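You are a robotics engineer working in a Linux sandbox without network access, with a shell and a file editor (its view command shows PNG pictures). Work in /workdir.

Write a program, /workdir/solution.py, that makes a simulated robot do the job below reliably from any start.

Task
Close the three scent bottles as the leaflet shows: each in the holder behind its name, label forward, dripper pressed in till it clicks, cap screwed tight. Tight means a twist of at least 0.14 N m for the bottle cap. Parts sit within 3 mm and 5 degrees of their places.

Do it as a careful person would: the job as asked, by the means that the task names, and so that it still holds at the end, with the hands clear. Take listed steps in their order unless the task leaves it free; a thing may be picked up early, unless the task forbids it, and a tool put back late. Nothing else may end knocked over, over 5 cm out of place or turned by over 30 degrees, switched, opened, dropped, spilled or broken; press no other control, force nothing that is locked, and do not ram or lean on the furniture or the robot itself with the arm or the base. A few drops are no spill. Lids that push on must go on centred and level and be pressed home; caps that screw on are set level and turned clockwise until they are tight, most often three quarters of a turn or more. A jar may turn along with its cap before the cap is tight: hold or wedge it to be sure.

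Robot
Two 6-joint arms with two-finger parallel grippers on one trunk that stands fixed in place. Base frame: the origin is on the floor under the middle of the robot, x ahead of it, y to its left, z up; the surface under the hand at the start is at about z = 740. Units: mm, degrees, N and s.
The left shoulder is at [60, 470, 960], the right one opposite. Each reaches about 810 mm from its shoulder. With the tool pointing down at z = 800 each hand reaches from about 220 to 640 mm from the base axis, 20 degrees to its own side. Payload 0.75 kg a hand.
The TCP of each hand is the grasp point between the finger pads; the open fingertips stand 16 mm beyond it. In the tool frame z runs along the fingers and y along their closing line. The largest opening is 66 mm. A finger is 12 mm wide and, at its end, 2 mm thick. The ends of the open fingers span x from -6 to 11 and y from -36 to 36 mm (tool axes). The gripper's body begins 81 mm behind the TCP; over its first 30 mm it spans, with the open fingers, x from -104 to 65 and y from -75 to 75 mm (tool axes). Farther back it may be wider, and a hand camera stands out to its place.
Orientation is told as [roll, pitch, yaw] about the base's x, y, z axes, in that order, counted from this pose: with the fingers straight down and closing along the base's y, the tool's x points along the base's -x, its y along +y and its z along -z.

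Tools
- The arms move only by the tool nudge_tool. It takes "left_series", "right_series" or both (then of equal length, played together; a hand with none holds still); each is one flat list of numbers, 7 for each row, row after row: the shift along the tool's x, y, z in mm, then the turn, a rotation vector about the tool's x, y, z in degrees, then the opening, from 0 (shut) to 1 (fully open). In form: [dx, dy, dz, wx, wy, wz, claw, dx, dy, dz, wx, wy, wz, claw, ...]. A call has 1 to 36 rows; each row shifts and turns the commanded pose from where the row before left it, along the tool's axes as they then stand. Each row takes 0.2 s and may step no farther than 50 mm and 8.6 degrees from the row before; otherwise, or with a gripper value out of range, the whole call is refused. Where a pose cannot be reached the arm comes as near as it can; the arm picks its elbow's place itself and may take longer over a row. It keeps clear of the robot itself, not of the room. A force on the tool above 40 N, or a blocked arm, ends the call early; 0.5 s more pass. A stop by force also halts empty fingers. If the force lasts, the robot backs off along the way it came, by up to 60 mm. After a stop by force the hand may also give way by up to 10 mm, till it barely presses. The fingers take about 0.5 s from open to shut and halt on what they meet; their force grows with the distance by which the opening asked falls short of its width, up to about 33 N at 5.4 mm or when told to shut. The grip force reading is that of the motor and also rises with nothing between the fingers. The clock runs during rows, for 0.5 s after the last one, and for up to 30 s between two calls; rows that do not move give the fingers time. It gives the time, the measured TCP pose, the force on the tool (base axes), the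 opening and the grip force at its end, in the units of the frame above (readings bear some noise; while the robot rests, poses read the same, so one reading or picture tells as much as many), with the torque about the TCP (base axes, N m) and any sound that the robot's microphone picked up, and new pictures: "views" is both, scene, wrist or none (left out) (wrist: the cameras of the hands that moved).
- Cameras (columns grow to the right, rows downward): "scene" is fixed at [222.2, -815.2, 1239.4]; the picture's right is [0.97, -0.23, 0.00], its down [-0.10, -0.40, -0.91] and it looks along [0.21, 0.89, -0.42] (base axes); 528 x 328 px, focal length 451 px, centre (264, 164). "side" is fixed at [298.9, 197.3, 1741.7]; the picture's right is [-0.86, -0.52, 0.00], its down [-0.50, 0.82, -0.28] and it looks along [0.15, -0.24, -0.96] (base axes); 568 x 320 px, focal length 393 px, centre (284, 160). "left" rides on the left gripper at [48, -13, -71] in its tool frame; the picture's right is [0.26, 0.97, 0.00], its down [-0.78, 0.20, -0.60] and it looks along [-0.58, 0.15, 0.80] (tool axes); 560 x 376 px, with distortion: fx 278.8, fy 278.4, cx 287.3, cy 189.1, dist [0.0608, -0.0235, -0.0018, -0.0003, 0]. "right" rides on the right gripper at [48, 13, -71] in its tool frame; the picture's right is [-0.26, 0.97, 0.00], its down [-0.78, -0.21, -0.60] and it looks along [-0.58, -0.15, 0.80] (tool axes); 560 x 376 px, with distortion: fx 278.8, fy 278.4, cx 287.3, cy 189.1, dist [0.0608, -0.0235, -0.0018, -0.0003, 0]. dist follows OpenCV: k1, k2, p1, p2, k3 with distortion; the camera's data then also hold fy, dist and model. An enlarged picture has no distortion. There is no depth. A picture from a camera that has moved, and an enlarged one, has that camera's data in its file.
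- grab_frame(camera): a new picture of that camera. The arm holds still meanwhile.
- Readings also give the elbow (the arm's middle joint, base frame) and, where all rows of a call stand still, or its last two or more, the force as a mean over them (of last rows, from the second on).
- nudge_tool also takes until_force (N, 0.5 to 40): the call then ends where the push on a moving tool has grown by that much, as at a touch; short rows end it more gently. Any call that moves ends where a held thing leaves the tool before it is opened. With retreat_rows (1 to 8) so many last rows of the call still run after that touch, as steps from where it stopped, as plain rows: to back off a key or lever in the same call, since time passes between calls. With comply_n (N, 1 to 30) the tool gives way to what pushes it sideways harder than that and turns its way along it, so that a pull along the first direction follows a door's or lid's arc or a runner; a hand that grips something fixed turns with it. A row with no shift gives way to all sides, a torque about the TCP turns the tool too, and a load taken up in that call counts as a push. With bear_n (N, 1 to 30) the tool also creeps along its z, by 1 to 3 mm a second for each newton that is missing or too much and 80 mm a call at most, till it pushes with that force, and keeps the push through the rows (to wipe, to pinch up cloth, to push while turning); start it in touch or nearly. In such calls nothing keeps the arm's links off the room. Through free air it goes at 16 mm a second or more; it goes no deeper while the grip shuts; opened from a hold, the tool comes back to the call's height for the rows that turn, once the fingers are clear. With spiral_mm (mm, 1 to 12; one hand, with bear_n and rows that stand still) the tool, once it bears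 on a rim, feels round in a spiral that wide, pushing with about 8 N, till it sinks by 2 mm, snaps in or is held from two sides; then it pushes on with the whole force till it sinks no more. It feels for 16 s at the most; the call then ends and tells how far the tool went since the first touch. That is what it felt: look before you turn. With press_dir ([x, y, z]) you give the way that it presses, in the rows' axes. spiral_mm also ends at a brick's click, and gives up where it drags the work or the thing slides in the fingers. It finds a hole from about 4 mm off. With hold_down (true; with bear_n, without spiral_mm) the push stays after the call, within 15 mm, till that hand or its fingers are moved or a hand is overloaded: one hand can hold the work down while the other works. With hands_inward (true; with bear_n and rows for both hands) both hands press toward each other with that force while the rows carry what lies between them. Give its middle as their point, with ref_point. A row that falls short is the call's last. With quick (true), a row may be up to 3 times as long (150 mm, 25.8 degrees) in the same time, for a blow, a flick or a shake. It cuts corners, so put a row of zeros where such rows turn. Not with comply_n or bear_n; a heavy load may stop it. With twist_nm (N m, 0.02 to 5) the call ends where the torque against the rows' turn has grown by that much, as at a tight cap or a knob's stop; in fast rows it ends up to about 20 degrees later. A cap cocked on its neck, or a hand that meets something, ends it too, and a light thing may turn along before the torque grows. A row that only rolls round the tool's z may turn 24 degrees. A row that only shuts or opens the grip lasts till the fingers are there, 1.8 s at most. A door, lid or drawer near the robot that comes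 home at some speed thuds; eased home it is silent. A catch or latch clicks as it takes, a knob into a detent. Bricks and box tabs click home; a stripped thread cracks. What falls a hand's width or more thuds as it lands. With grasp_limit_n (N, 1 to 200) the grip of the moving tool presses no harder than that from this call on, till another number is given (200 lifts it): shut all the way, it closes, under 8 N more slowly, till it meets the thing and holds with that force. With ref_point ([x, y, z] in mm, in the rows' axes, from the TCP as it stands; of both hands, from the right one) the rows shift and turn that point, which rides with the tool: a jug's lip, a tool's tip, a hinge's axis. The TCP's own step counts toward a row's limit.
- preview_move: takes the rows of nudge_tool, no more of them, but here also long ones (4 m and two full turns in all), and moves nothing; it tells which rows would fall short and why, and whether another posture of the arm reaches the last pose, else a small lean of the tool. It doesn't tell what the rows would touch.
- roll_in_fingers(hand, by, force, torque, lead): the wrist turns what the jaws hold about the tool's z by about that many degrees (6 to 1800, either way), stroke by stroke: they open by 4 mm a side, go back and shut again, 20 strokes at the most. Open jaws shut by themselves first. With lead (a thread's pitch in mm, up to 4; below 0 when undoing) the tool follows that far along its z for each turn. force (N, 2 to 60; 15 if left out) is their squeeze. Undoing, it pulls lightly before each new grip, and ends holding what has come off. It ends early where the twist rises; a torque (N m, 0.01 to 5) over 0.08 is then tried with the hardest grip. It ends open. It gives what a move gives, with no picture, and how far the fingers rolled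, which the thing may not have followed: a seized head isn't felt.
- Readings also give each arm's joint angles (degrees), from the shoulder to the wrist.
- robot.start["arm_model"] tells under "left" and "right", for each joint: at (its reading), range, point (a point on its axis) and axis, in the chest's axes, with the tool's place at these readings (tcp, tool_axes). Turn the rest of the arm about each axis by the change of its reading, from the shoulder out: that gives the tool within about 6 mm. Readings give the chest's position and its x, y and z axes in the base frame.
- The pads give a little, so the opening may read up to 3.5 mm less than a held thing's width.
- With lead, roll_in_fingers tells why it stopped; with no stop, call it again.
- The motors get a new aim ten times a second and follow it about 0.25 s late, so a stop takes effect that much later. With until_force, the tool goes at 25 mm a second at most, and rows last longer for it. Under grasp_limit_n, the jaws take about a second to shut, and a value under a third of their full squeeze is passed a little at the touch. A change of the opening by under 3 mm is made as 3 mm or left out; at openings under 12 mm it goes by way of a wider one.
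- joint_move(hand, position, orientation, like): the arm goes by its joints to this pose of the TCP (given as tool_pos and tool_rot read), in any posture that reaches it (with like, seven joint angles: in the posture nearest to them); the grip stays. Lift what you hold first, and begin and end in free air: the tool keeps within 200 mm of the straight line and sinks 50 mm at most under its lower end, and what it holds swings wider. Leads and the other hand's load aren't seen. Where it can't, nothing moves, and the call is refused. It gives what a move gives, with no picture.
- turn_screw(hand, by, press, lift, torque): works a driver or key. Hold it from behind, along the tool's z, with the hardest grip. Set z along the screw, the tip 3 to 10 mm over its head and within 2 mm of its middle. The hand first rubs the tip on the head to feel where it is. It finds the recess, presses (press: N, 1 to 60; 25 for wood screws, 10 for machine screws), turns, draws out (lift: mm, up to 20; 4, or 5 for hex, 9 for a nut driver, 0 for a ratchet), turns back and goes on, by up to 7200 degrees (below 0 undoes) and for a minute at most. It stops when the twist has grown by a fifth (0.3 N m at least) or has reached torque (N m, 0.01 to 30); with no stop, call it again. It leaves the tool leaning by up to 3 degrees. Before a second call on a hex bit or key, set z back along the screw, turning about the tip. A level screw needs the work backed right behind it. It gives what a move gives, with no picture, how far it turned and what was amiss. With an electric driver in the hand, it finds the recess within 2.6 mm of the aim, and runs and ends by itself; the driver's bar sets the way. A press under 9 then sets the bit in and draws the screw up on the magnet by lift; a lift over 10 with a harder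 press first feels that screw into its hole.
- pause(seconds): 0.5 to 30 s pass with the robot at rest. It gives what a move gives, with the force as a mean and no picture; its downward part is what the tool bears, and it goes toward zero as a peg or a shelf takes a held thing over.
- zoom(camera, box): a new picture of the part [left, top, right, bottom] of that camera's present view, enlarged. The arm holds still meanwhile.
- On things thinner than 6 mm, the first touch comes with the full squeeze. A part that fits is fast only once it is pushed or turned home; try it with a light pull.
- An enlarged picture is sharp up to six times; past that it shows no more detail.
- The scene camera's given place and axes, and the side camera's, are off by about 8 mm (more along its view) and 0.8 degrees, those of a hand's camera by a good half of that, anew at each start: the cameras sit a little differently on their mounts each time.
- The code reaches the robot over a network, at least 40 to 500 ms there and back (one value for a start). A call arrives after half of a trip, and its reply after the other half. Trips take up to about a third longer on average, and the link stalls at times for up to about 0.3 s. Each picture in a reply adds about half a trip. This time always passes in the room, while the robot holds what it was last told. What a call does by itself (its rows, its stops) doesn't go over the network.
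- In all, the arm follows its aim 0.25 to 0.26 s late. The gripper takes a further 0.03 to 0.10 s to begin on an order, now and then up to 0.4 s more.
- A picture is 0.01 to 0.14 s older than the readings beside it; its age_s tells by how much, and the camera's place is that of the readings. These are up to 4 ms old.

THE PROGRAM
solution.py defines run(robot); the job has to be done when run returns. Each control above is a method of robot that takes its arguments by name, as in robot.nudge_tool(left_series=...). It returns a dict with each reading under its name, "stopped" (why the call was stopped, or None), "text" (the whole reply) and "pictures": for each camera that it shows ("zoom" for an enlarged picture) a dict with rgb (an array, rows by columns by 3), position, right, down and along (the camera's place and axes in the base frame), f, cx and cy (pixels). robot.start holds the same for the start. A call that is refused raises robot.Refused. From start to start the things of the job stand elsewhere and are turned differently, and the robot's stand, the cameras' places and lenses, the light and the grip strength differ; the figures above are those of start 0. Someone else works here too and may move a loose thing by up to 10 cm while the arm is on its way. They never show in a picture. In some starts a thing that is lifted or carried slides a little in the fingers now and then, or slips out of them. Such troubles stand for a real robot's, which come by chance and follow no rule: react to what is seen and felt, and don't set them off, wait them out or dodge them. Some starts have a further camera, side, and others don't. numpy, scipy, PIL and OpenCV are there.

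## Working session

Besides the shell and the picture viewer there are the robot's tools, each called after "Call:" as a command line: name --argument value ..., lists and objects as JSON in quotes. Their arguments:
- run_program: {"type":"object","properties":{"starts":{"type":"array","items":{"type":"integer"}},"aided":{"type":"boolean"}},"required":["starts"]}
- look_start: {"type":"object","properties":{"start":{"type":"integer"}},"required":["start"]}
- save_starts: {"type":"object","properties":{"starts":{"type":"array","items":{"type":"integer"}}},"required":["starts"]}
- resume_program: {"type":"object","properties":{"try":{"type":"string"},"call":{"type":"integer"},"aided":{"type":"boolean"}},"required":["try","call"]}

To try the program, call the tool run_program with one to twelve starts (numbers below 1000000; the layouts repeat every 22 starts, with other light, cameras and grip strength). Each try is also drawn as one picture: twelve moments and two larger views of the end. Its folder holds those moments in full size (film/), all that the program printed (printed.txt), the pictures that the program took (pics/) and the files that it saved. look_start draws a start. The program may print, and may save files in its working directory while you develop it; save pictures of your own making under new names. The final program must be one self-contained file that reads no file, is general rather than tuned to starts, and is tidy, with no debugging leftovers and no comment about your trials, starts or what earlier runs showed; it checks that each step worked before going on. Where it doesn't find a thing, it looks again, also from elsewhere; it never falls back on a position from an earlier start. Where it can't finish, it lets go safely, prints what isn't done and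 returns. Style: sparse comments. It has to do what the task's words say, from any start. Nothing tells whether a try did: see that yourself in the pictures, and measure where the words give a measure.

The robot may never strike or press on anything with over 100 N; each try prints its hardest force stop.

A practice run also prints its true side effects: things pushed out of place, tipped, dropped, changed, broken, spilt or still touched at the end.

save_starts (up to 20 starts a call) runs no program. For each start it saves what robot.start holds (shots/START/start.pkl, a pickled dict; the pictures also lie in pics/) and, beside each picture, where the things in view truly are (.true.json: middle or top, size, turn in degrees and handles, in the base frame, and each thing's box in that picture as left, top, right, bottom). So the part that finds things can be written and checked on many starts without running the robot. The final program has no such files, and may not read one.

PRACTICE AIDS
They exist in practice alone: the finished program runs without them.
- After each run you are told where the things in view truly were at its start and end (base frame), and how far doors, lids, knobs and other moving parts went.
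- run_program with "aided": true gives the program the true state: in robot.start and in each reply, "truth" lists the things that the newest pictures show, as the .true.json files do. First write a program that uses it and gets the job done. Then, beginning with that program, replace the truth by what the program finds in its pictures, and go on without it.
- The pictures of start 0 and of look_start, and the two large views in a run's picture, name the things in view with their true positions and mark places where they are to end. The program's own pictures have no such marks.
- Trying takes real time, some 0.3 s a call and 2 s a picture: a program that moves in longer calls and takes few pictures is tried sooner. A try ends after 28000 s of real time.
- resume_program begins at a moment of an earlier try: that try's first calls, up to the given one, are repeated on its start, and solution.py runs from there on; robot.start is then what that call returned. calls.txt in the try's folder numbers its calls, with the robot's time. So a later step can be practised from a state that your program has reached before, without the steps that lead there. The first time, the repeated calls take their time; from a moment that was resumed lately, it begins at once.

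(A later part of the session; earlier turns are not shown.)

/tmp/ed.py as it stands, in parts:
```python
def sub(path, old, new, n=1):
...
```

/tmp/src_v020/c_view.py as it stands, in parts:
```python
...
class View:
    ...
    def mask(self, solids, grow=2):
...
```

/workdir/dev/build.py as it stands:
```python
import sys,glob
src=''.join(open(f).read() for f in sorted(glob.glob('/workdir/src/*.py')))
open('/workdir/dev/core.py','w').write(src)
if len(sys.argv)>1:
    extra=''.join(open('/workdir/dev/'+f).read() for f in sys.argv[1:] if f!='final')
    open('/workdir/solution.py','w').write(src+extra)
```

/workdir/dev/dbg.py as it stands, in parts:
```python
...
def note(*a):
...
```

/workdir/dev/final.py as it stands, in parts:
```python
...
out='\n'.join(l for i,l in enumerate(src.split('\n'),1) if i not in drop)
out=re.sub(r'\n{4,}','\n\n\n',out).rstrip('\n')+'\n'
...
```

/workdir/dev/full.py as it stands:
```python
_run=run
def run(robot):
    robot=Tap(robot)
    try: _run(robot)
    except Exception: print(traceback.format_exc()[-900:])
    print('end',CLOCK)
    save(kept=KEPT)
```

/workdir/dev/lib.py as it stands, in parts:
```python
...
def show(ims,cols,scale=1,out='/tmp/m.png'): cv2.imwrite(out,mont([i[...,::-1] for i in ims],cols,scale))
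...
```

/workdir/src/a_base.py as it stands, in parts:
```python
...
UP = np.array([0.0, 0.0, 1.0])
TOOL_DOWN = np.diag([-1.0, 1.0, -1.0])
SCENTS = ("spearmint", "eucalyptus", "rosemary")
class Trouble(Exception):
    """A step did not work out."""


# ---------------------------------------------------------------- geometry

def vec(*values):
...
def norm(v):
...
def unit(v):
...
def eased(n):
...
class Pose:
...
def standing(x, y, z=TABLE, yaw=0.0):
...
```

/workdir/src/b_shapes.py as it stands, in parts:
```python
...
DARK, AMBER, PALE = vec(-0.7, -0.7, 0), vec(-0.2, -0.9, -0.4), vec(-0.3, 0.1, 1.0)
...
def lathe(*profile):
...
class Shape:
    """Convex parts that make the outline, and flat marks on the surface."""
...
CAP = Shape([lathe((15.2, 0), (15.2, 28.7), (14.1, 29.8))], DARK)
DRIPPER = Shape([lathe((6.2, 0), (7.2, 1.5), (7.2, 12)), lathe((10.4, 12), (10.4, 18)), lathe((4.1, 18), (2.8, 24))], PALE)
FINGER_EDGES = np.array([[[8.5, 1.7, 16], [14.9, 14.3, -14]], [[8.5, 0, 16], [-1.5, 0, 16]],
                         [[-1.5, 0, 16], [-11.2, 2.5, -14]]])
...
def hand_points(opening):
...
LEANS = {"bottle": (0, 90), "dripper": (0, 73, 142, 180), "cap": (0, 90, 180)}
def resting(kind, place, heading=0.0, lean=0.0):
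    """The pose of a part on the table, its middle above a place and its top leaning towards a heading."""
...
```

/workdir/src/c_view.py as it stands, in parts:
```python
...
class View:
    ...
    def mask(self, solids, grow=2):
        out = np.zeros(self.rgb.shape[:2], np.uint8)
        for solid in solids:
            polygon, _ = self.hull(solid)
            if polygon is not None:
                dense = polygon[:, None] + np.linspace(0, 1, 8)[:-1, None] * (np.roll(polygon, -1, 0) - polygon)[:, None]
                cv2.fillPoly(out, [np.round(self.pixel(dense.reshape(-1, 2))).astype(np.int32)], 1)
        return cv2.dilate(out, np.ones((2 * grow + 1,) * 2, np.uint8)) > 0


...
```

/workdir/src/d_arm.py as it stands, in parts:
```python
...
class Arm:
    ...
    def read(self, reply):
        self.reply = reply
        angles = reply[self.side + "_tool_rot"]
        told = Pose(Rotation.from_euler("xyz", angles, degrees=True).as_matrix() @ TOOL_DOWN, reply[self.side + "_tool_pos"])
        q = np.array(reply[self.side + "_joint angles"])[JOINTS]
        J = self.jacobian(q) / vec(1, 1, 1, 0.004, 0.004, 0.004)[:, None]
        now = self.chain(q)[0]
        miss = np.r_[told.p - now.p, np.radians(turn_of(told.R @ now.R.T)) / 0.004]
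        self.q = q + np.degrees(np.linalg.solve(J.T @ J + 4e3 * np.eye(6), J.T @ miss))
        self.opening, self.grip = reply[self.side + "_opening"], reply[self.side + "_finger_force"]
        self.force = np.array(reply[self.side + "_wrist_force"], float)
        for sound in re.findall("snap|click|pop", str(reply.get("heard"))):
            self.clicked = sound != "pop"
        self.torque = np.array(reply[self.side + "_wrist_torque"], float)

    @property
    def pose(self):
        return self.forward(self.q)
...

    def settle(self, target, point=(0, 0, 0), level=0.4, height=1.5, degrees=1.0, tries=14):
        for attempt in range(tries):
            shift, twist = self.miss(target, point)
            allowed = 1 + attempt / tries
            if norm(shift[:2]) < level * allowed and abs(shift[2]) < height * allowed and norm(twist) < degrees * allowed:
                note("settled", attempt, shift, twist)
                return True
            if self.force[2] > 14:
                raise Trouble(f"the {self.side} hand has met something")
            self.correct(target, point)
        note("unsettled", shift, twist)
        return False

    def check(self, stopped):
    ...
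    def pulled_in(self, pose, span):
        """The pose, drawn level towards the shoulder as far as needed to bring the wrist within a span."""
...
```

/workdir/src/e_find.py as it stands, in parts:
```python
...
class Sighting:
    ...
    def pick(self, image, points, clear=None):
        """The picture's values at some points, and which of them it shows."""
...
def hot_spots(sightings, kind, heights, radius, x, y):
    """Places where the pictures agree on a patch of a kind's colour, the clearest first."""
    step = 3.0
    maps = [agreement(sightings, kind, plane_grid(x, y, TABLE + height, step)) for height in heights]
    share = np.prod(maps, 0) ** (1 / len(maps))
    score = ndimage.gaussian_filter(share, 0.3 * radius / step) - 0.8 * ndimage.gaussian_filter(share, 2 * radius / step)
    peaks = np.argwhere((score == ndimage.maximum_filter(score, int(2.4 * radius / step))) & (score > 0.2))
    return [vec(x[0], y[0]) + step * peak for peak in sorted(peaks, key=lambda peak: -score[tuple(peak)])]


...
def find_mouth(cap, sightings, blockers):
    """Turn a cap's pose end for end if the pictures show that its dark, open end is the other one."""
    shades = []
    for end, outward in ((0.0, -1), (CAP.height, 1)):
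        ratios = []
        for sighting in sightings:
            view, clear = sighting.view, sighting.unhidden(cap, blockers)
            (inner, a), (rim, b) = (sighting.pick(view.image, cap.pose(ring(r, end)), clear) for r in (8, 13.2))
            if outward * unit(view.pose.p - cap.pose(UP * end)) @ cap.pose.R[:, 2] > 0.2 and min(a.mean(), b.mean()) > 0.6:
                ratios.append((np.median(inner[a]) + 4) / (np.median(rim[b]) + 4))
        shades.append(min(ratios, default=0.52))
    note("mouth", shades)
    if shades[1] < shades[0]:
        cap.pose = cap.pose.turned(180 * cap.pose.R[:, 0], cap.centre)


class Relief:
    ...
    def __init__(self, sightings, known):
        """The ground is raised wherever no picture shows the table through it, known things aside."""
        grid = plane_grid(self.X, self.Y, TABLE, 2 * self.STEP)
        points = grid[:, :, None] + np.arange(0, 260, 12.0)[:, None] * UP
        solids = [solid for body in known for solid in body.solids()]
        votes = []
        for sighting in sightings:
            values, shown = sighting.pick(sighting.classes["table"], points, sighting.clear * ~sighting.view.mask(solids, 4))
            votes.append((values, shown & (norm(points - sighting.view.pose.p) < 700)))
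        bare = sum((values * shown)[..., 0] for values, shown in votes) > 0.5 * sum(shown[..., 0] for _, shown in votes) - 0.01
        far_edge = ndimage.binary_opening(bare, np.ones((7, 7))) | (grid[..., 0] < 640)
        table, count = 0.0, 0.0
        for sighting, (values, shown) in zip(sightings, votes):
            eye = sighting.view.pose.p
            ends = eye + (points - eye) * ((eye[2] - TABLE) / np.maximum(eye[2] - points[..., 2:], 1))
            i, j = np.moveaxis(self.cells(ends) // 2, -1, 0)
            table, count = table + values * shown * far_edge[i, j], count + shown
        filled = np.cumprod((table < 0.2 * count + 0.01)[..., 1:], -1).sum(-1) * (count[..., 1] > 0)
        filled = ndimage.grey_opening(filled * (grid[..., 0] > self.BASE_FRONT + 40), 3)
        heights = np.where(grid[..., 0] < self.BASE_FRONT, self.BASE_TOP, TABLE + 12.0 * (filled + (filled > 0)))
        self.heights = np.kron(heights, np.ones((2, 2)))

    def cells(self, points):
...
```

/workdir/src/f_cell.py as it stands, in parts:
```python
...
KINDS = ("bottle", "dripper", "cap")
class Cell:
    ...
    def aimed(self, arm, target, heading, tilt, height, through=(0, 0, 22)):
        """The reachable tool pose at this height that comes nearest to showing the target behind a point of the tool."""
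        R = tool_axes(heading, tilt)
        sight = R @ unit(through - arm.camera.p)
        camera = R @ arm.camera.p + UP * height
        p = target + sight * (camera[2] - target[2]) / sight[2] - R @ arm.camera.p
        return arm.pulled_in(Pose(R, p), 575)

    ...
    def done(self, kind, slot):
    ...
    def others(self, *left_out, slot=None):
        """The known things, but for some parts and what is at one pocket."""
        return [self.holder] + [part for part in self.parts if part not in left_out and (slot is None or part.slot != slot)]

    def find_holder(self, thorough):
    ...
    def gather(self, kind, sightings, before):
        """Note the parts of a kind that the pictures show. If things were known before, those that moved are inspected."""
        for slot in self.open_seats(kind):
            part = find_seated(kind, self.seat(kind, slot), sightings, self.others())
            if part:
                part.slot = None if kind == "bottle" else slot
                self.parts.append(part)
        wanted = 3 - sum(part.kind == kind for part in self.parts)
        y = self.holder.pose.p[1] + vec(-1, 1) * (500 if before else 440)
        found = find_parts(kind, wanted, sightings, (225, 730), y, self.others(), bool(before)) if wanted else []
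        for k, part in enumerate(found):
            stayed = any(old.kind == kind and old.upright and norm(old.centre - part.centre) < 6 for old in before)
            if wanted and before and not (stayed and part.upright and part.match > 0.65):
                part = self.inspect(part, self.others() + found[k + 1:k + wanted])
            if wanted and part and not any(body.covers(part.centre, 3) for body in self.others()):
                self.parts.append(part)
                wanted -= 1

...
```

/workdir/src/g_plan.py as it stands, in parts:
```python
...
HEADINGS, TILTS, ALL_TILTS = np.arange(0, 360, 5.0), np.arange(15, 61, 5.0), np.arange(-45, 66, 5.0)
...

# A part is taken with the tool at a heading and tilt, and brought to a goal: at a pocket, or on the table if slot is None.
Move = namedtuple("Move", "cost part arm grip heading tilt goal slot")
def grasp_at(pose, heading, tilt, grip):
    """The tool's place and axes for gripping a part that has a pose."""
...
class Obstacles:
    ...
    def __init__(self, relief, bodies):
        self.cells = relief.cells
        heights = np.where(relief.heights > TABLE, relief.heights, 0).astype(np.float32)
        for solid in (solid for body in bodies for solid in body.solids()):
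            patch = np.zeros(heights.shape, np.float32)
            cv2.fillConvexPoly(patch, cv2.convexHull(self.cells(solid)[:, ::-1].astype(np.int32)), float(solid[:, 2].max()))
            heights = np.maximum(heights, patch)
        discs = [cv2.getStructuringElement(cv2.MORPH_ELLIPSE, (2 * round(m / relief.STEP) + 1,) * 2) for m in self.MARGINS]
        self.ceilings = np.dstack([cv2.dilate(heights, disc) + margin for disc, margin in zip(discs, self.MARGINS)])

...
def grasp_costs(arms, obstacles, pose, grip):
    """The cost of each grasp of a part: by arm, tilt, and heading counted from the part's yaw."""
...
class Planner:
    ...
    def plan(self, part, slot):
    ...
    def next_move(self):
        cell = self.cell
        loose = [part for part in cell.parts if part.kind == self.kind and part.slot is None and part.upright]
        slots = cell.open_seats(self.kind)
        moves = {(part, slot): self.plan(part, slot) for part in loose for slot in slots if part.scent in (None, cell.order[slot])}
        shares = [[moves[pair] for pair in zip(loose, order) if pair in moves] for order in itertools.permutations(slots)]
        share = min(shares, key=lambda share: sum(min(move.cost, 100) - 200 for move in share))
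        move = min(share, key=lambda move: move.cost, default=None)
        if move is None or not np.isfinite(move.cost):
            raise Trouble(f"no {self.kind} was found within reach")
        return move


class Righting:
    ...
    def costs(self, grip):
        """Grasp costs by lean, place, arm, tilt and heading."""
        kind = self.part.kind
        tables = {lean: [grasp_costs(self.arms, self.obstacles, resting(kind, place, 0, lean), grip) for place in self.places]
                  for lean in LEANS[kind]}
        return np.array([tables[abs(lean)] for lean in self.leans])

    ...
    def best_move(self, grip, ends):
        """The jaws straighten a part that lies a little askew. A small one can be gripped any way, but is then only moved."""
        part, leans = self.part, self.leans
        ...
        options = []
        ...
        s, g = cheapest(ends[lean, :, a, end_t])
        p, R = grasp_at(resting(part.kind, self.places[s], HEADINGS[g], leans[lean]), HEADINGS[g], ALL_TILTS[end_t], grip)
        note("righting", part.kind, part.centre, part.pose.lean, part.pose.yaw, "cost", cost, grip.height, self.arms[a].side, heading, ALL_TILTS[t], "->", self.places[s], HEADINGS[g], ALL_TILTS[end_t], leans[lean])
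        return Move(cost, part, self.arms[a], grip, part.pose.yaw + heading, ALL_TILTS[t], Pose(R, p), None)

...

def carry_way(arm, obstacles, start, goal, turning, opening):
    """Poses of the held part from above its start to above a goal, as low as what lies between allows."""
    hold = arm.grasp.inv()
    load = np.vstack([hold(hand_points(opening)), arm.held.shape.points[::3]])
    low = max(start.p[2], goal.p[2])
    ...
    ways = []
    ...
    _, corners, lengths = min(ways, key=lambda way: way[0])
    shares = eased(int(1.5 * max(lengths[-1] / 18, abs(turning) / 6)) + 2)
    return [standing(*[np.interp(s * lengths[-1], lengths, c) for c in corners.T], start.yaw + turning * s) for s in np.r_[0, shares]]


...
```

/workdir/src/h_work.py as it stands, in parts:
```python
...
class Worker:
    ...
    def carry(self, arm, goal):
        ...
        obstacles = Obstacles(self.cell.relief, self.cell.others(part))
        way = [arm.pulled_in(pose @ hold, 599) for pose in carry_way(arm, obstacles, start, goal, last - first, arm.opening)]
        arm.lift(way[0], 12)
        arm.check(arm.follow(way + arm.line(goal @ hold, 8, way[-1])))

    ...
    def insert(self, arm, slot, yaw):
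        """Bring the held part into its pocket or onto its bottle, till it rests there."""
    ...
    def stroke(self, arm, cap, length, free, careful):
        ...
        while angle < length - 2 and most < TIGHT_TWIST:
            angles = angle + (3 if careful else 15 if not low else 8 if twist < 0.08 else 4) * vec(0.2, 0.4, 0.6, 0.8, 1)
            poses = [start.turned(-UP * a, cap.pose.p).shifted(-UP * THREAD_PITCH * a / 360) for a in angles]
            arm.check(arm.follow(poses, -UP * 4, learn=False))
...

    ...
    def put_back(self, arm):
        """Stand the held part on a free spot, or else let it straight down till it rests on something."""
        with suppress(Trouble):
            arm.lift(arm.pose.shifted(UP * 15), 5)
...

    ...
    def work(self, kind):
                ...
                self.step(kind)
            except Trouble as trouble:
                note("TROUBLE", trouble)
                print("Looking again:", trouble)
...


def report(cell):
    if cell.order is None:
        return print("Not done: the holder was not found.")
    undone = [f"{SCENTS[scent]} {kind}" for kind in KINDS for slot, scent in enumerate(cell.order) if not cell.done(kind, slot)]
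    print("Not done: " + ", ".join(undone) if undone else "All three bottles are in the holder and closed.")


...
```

```bash
cd /workdir && python3 - <<'E'
import sys; sys.path.insert(0,'dev')
from ed import sub
sub('src/b_shapes.py','''DRIPPER = Shape([lathe((6.2, 0), (7.2, 1.5), (7.2, 12)), lathe((10.4, 12), (10.4, 18)), lathe((4.1, 18), (2.8, 24))], PALE)''',
'''DRIPPER = Shape([lathe((6.2, 0), (7.2, 1.5), (7.2, 12)), lathe((10.4, 12), (10.4, 18)),
                 lathe((4.1, 18), (2.8, 24))], PALE)''')
sub('src/c_view.py','''                dense = polygon[:, None] + np.linspace(0, 1, 8)[:-1, None] * (np.roll(polygon, -1, 0) - polygon)[:, None]
''','''                dense = np.linspace(polygon, np.roll(polygon, -1, 0), 7, endpoint=False, axis=1)
''')
sub('src/d_arm.py','''        angles = reply[self.side + "_tool_rot"]
        told = Pose(Rotation.from_euler("xyz", angles, degrees=True).as_matrix() @ TOOL_DOWN, reply[self.side + "_tool_pos"])
''','''        turned = Rotation.from_euler("xyz", reply[self.side + "_tool_rot"], degrees=True).as_matrix()
        told = Pose(turned @ TOOL_DOWN, reply[self.side + "_tool_pos"])
''')
sub('src/d_arm.py','''        for sound in re.findall("snap|click|pop", str(reply.get("heard"))):
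            self.clicked = sound != "pop"
        self.torque = np.array(reply[self.side + "_wrist_torque"], float)
''','''        self.torque = np.array(reply[self.side + "_wrist_torque"], float)
        for sound in re.findall("snap|click|pop", str(reply.get("heard"))):
            self.clicked = sound != "pop"
''')
sub('src/d_arm.py','''            allowed = 1 + attempt / tries
            if norm(shift[:2]) < level * allowed and abs(shift[2]) < height * allowed and norm(twist) < degrees * allowed:
                note("settled", attempt, shift, twist)
                return True
''','''            if max(norm(shift[:2]) / level, abs(shift[2]) / height, norm(twist) / degrees) < 1 + attempt / tries:
                note("settled", attempt, shift, twist)
                return
''')
sub('src/d_arm.py','''        note("unsettled", shift, twist)
        return False
''','''        note("unsettled", shift, twist)
''')
sub('src/d_arm.py','def settle(self, target, point=(0, 0, 0), level=0.4, height=1.5, degrees=1.0, tries=14):','''def settle(self, target, point, level, height, degrees, tries=14):
        """Correct till a point of the tool is within the tolerances, which widen with each try."""''')
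sub('src/e_find.py','''    score = ndimage.gaussian_filter(share, 0.3 * radius / step) - 0.8 * ndimage.gaussian_filter(share, 2 * radius / step)
''','''    patch, around = (ndimage.gaussian_filter(share, size * radius / step) for size in (0.3, 2))
    score = patch - 0.8 * around
''')
sub('src/e_find.py','''            if outward * unit(view.pose.p - cap.pose(UP * end)) @ cap.pose.R[:, 2] > 0.2 and min(a.mean(), b.mean()) > 0.6:
''','''            facing = outward * unit(view.pose.p - cap.pose(UP * end)) @ cap.pose.R[:, 2]
            if facing > 0.2 and min(a.mean(), b.mean()) > 0.6:
''')
sub('src/e_find.py','''            values, shown = sighting.pick(sighting.classes["table"], points, sighting.clear * ~sighting.view.mask(solids, 4))
''','''            clear = sighting.clear * ~sighting.view.mask(solids, 4)
            values, shown = sighting.pick(sighting.classes["table"], points, clear)
''')
sub('src/e_find.py','''        bare = sum((values * shown)[..., 0] for values, shown in votes) > 0.5 * sum(shown[..., 0] for _, shown in votes) - 0.01
        far_edge = ''','''        bare = sum(((values - 0.5) * shown)[..., 0] for values, shown in votes) > -0.01
        on_table = ''')
sub('src/e_find.py','far_edge[i, j]','on_table[i, j]')
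sub('src/f_cell.py','"""The reachable tool pose at this height that comes nearest to showing the target behind a point of the tool."""','"""The reachable tool pose at this height that best shows the target behind a point of the tool."""')
sub('src/f_cell.py','''        return [self.holder] + [part for part in self.parts if part not in left_out and (slot is None or part.slot != slot)]
''','''        parts = [part for part in self.parts if part not in left_out and (slot is None or part.slot != slot)]
        return [self.holder] + parts
''')
sub('src/f_cell.py','"""Note the parts of a kind that the pictures show. If things were known before, those that moved are inspected."""','"""Note the parts of a kind that the pictures show; those that have moved since before are inspected."""')
sub('src/g_plan.py','# A part is taken with the tool at a heading and tilt, and brought to a goal: at a pocket, or on the table if slot is None.','# A part is taken with the tool at a heading and tilt, and brought to a goal: at a pocket, or else on the table.')
sub('src/g_plan.py','''            cv2.fillConvexPoly(patch, cv2.convexHull(self.cells(solid)[:, ::-1].astype(np.int32)), float(solid[:, 2].max()))
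''','''            outline = cv2.convexHull(self.cells(solid)[:, ::-1].astype(np.int32))
            cv2.fillConvexPoly(patch, outline, float(solid[:, 2].max()))
''')
sub('src/g_plan.py','''        discs = [cv2.getStructuringElement(cv2.MORPH_ELLIPSE, (2 * round(m / relief.STEP) + 1,) * 2) for m in self.MARGINS]
''','''        sizes = [2 * round(margin / relief.STEP) + 1 for margin in self.MARGINS]
        discs = [cv2.getStructuringElement(cv2.MORPH_ELLIPSE, (size, size)) for size in sizes]
''')
sub('src/g_plan.py','''        moves = {(part, slot): self.plan(part, slot) for part in loose for slot in slots if part.scent in (None, cell.order[slot])}
        shares = [[moves[pair] for pair in zip(loose, order) if pair in moves] for order in itertools.permutations(slots)]
''','''        moves = {(part, slot): self.plan(part, slot) for part in loose for slot in slots
                 if part.scent in (None, cell.order[slot])}
        shares = [[moves[pair] for pair in zip(loose, order) if pair in moves]
                  for order in itertools.permutations(slots)]
''')
sub('src/g_plan.py','''        kind = self.part.kind
        tables = {lean: [grasp_costs(self.arms, self.obstacles, resting(kind, place, 0, lean), grip) for place in self.places]
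                  for lean in LEANS[kind]}
''','''        tables = {lean: [grasp_costs(self.arms, self.obstacles, resting(self.part.kind, place, 0, lean), grip)
                         for place in self.places] for lean in LEANS[self.part.kind]}
''')
sub('src/g_plan.py','"""The jaws straighten a part that lies a little askew. A small one can be gripped any way, but is then only moved."""','"""The jaws straighten a part that lies a little askew. A small one may be gripped any way, only to move it."""')
sub('src/g_plan.py','''        p, R = grasp_at(resting(part.kind, self.places[s], HEADINGS[g], leans[lean]), HEADINGS[g], ALL_TILTS[end_t], grip)
''','''        goal = resting(part.kind, self.places[s], HEADINGS[g], leans[lean])
        p, R = grasp_at(goal, HEADINGS[g], ALL_TILTS[end_t], grip)
''')
sub('src/g_plan.py','''    shares = eased(int(1.5 * max(lengths[-1] / 18, abs(turning) / 6)) + 2)
    return [standing(*[np.interp(s * lengths[-1], lengths, c) for c in corners.T], start.yaw + turning * s) for s in np.r_[0, shares]]
''','''    shares = np.r_[0, eased(int(1.5 * max(lengths[-1] / 18, abs(turning) / 6)) + 2)]
    return [standing(*[np.interp(s * lengths[-1], lengths, c) for c in corners.T], start.yaw + turning * s)
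            for s in shares]
''')
sub('src/h_work.py','''        way = [arm.pulled_in(pose @ hold, 599) for pose in carry_way(arm, obstacles, start, goal, last - first, arm.opening)]
''','''        way = [arm.pulled_in(pose @ hold, 599) for pose in carry_way(arm, obstacles, start, goal, last - first)]
''')
sub('src/g_plan.py','def carry_way(arm, obstacles, start, goal, turning, opening):','def carry_way(arm, obstacles, start, goal, turning):')
sub('src/g_plan.py','load = np.vstack([hold(hand_points(opening)), arm.held.shape.points[::3]])','load = np.vstack([hold(hand_points(arm.opening)), arm.held.shape.points[::3]])')
sub('src/h_work.py','''            angles = angle + (3 if careful else 15 if not low else 8 if twist < 0.08 else 4) * vec(0.2, 0.4, 0.6, 0.8, 1)
''','''            step = 3 if careful else 15 if not low else 8 if twist < 0.08 else 4
            angles = angle + step * np.linspace(0.2, 1, 5)
''')
sub('src/h_work.py','''    if cell.order is None:
        return print("Not done: the holder was not found.")
    undone = [f"{SCENTS[scent]} {kind}" for kind in KINDS for slot, scent in enumerate(cell.order) if not cell.done(kind, slot)]
''','''    undone = [f"{SCENTS[scent]} {kind}" for kind in KINDS for slot, scent in enumerate(cell.order or range(3))
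              if not cell.done(kind, slot)]
''')
sub('src/a_base.py','''    """A step did not work out."""
''','''    """A step did not work out."""


FAILURES = (Trouble, ValueError, IndexError, cv2.error)
''')
sub('src/h_work.py','''            except Trouble as trouble:
                note("TROUBLE", trouble)''','''            except FAILURES as trouble:
                note("TROUBLE", repr(trouble))''')
sub('src/h_work.py','''    except Trouble as trouble:
        print("Stopped:", trouble)''','''    except FAILURES as trouble:
        print("Stopped:", trouble)''')
sub('src/f_cell.py','except Trouble as trouble:','except FAILURES as trouble:')
s=open('src/h_work.py').read();open('src/h_work.py','w').write(s.replace('suppress(Trouble)','suppress(*FAILURES)'))
E
python3 dev/final.py -l; python3 dev/build.py; python3 - <<'E'
import numpy as np
p=np.random.rand(5,2)
print(np.allclose(p[:, None] + np.linspace(0, 1, 8)[:-1, None] * (np.roll(p, -1, 0) - p)[:, None], np.linspace(p, np.roll(p, -1, 0), 7, endpoint=False, axis=1)))
E
```

```text
unused name STEP 1123
unused name BASE_FRONT 1124
unused name BASE_TOP 1124
unused name MARGINS 1352
unused name COSTS 1352
undefined set()
1934 lines; 0 over 120
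True
```

```bash
cd /workdir && python3 dev/build.py dbg.py full.py && mkdir -p bak/v027 && cp src/* bak/v027/
```

```text
(no output)
```

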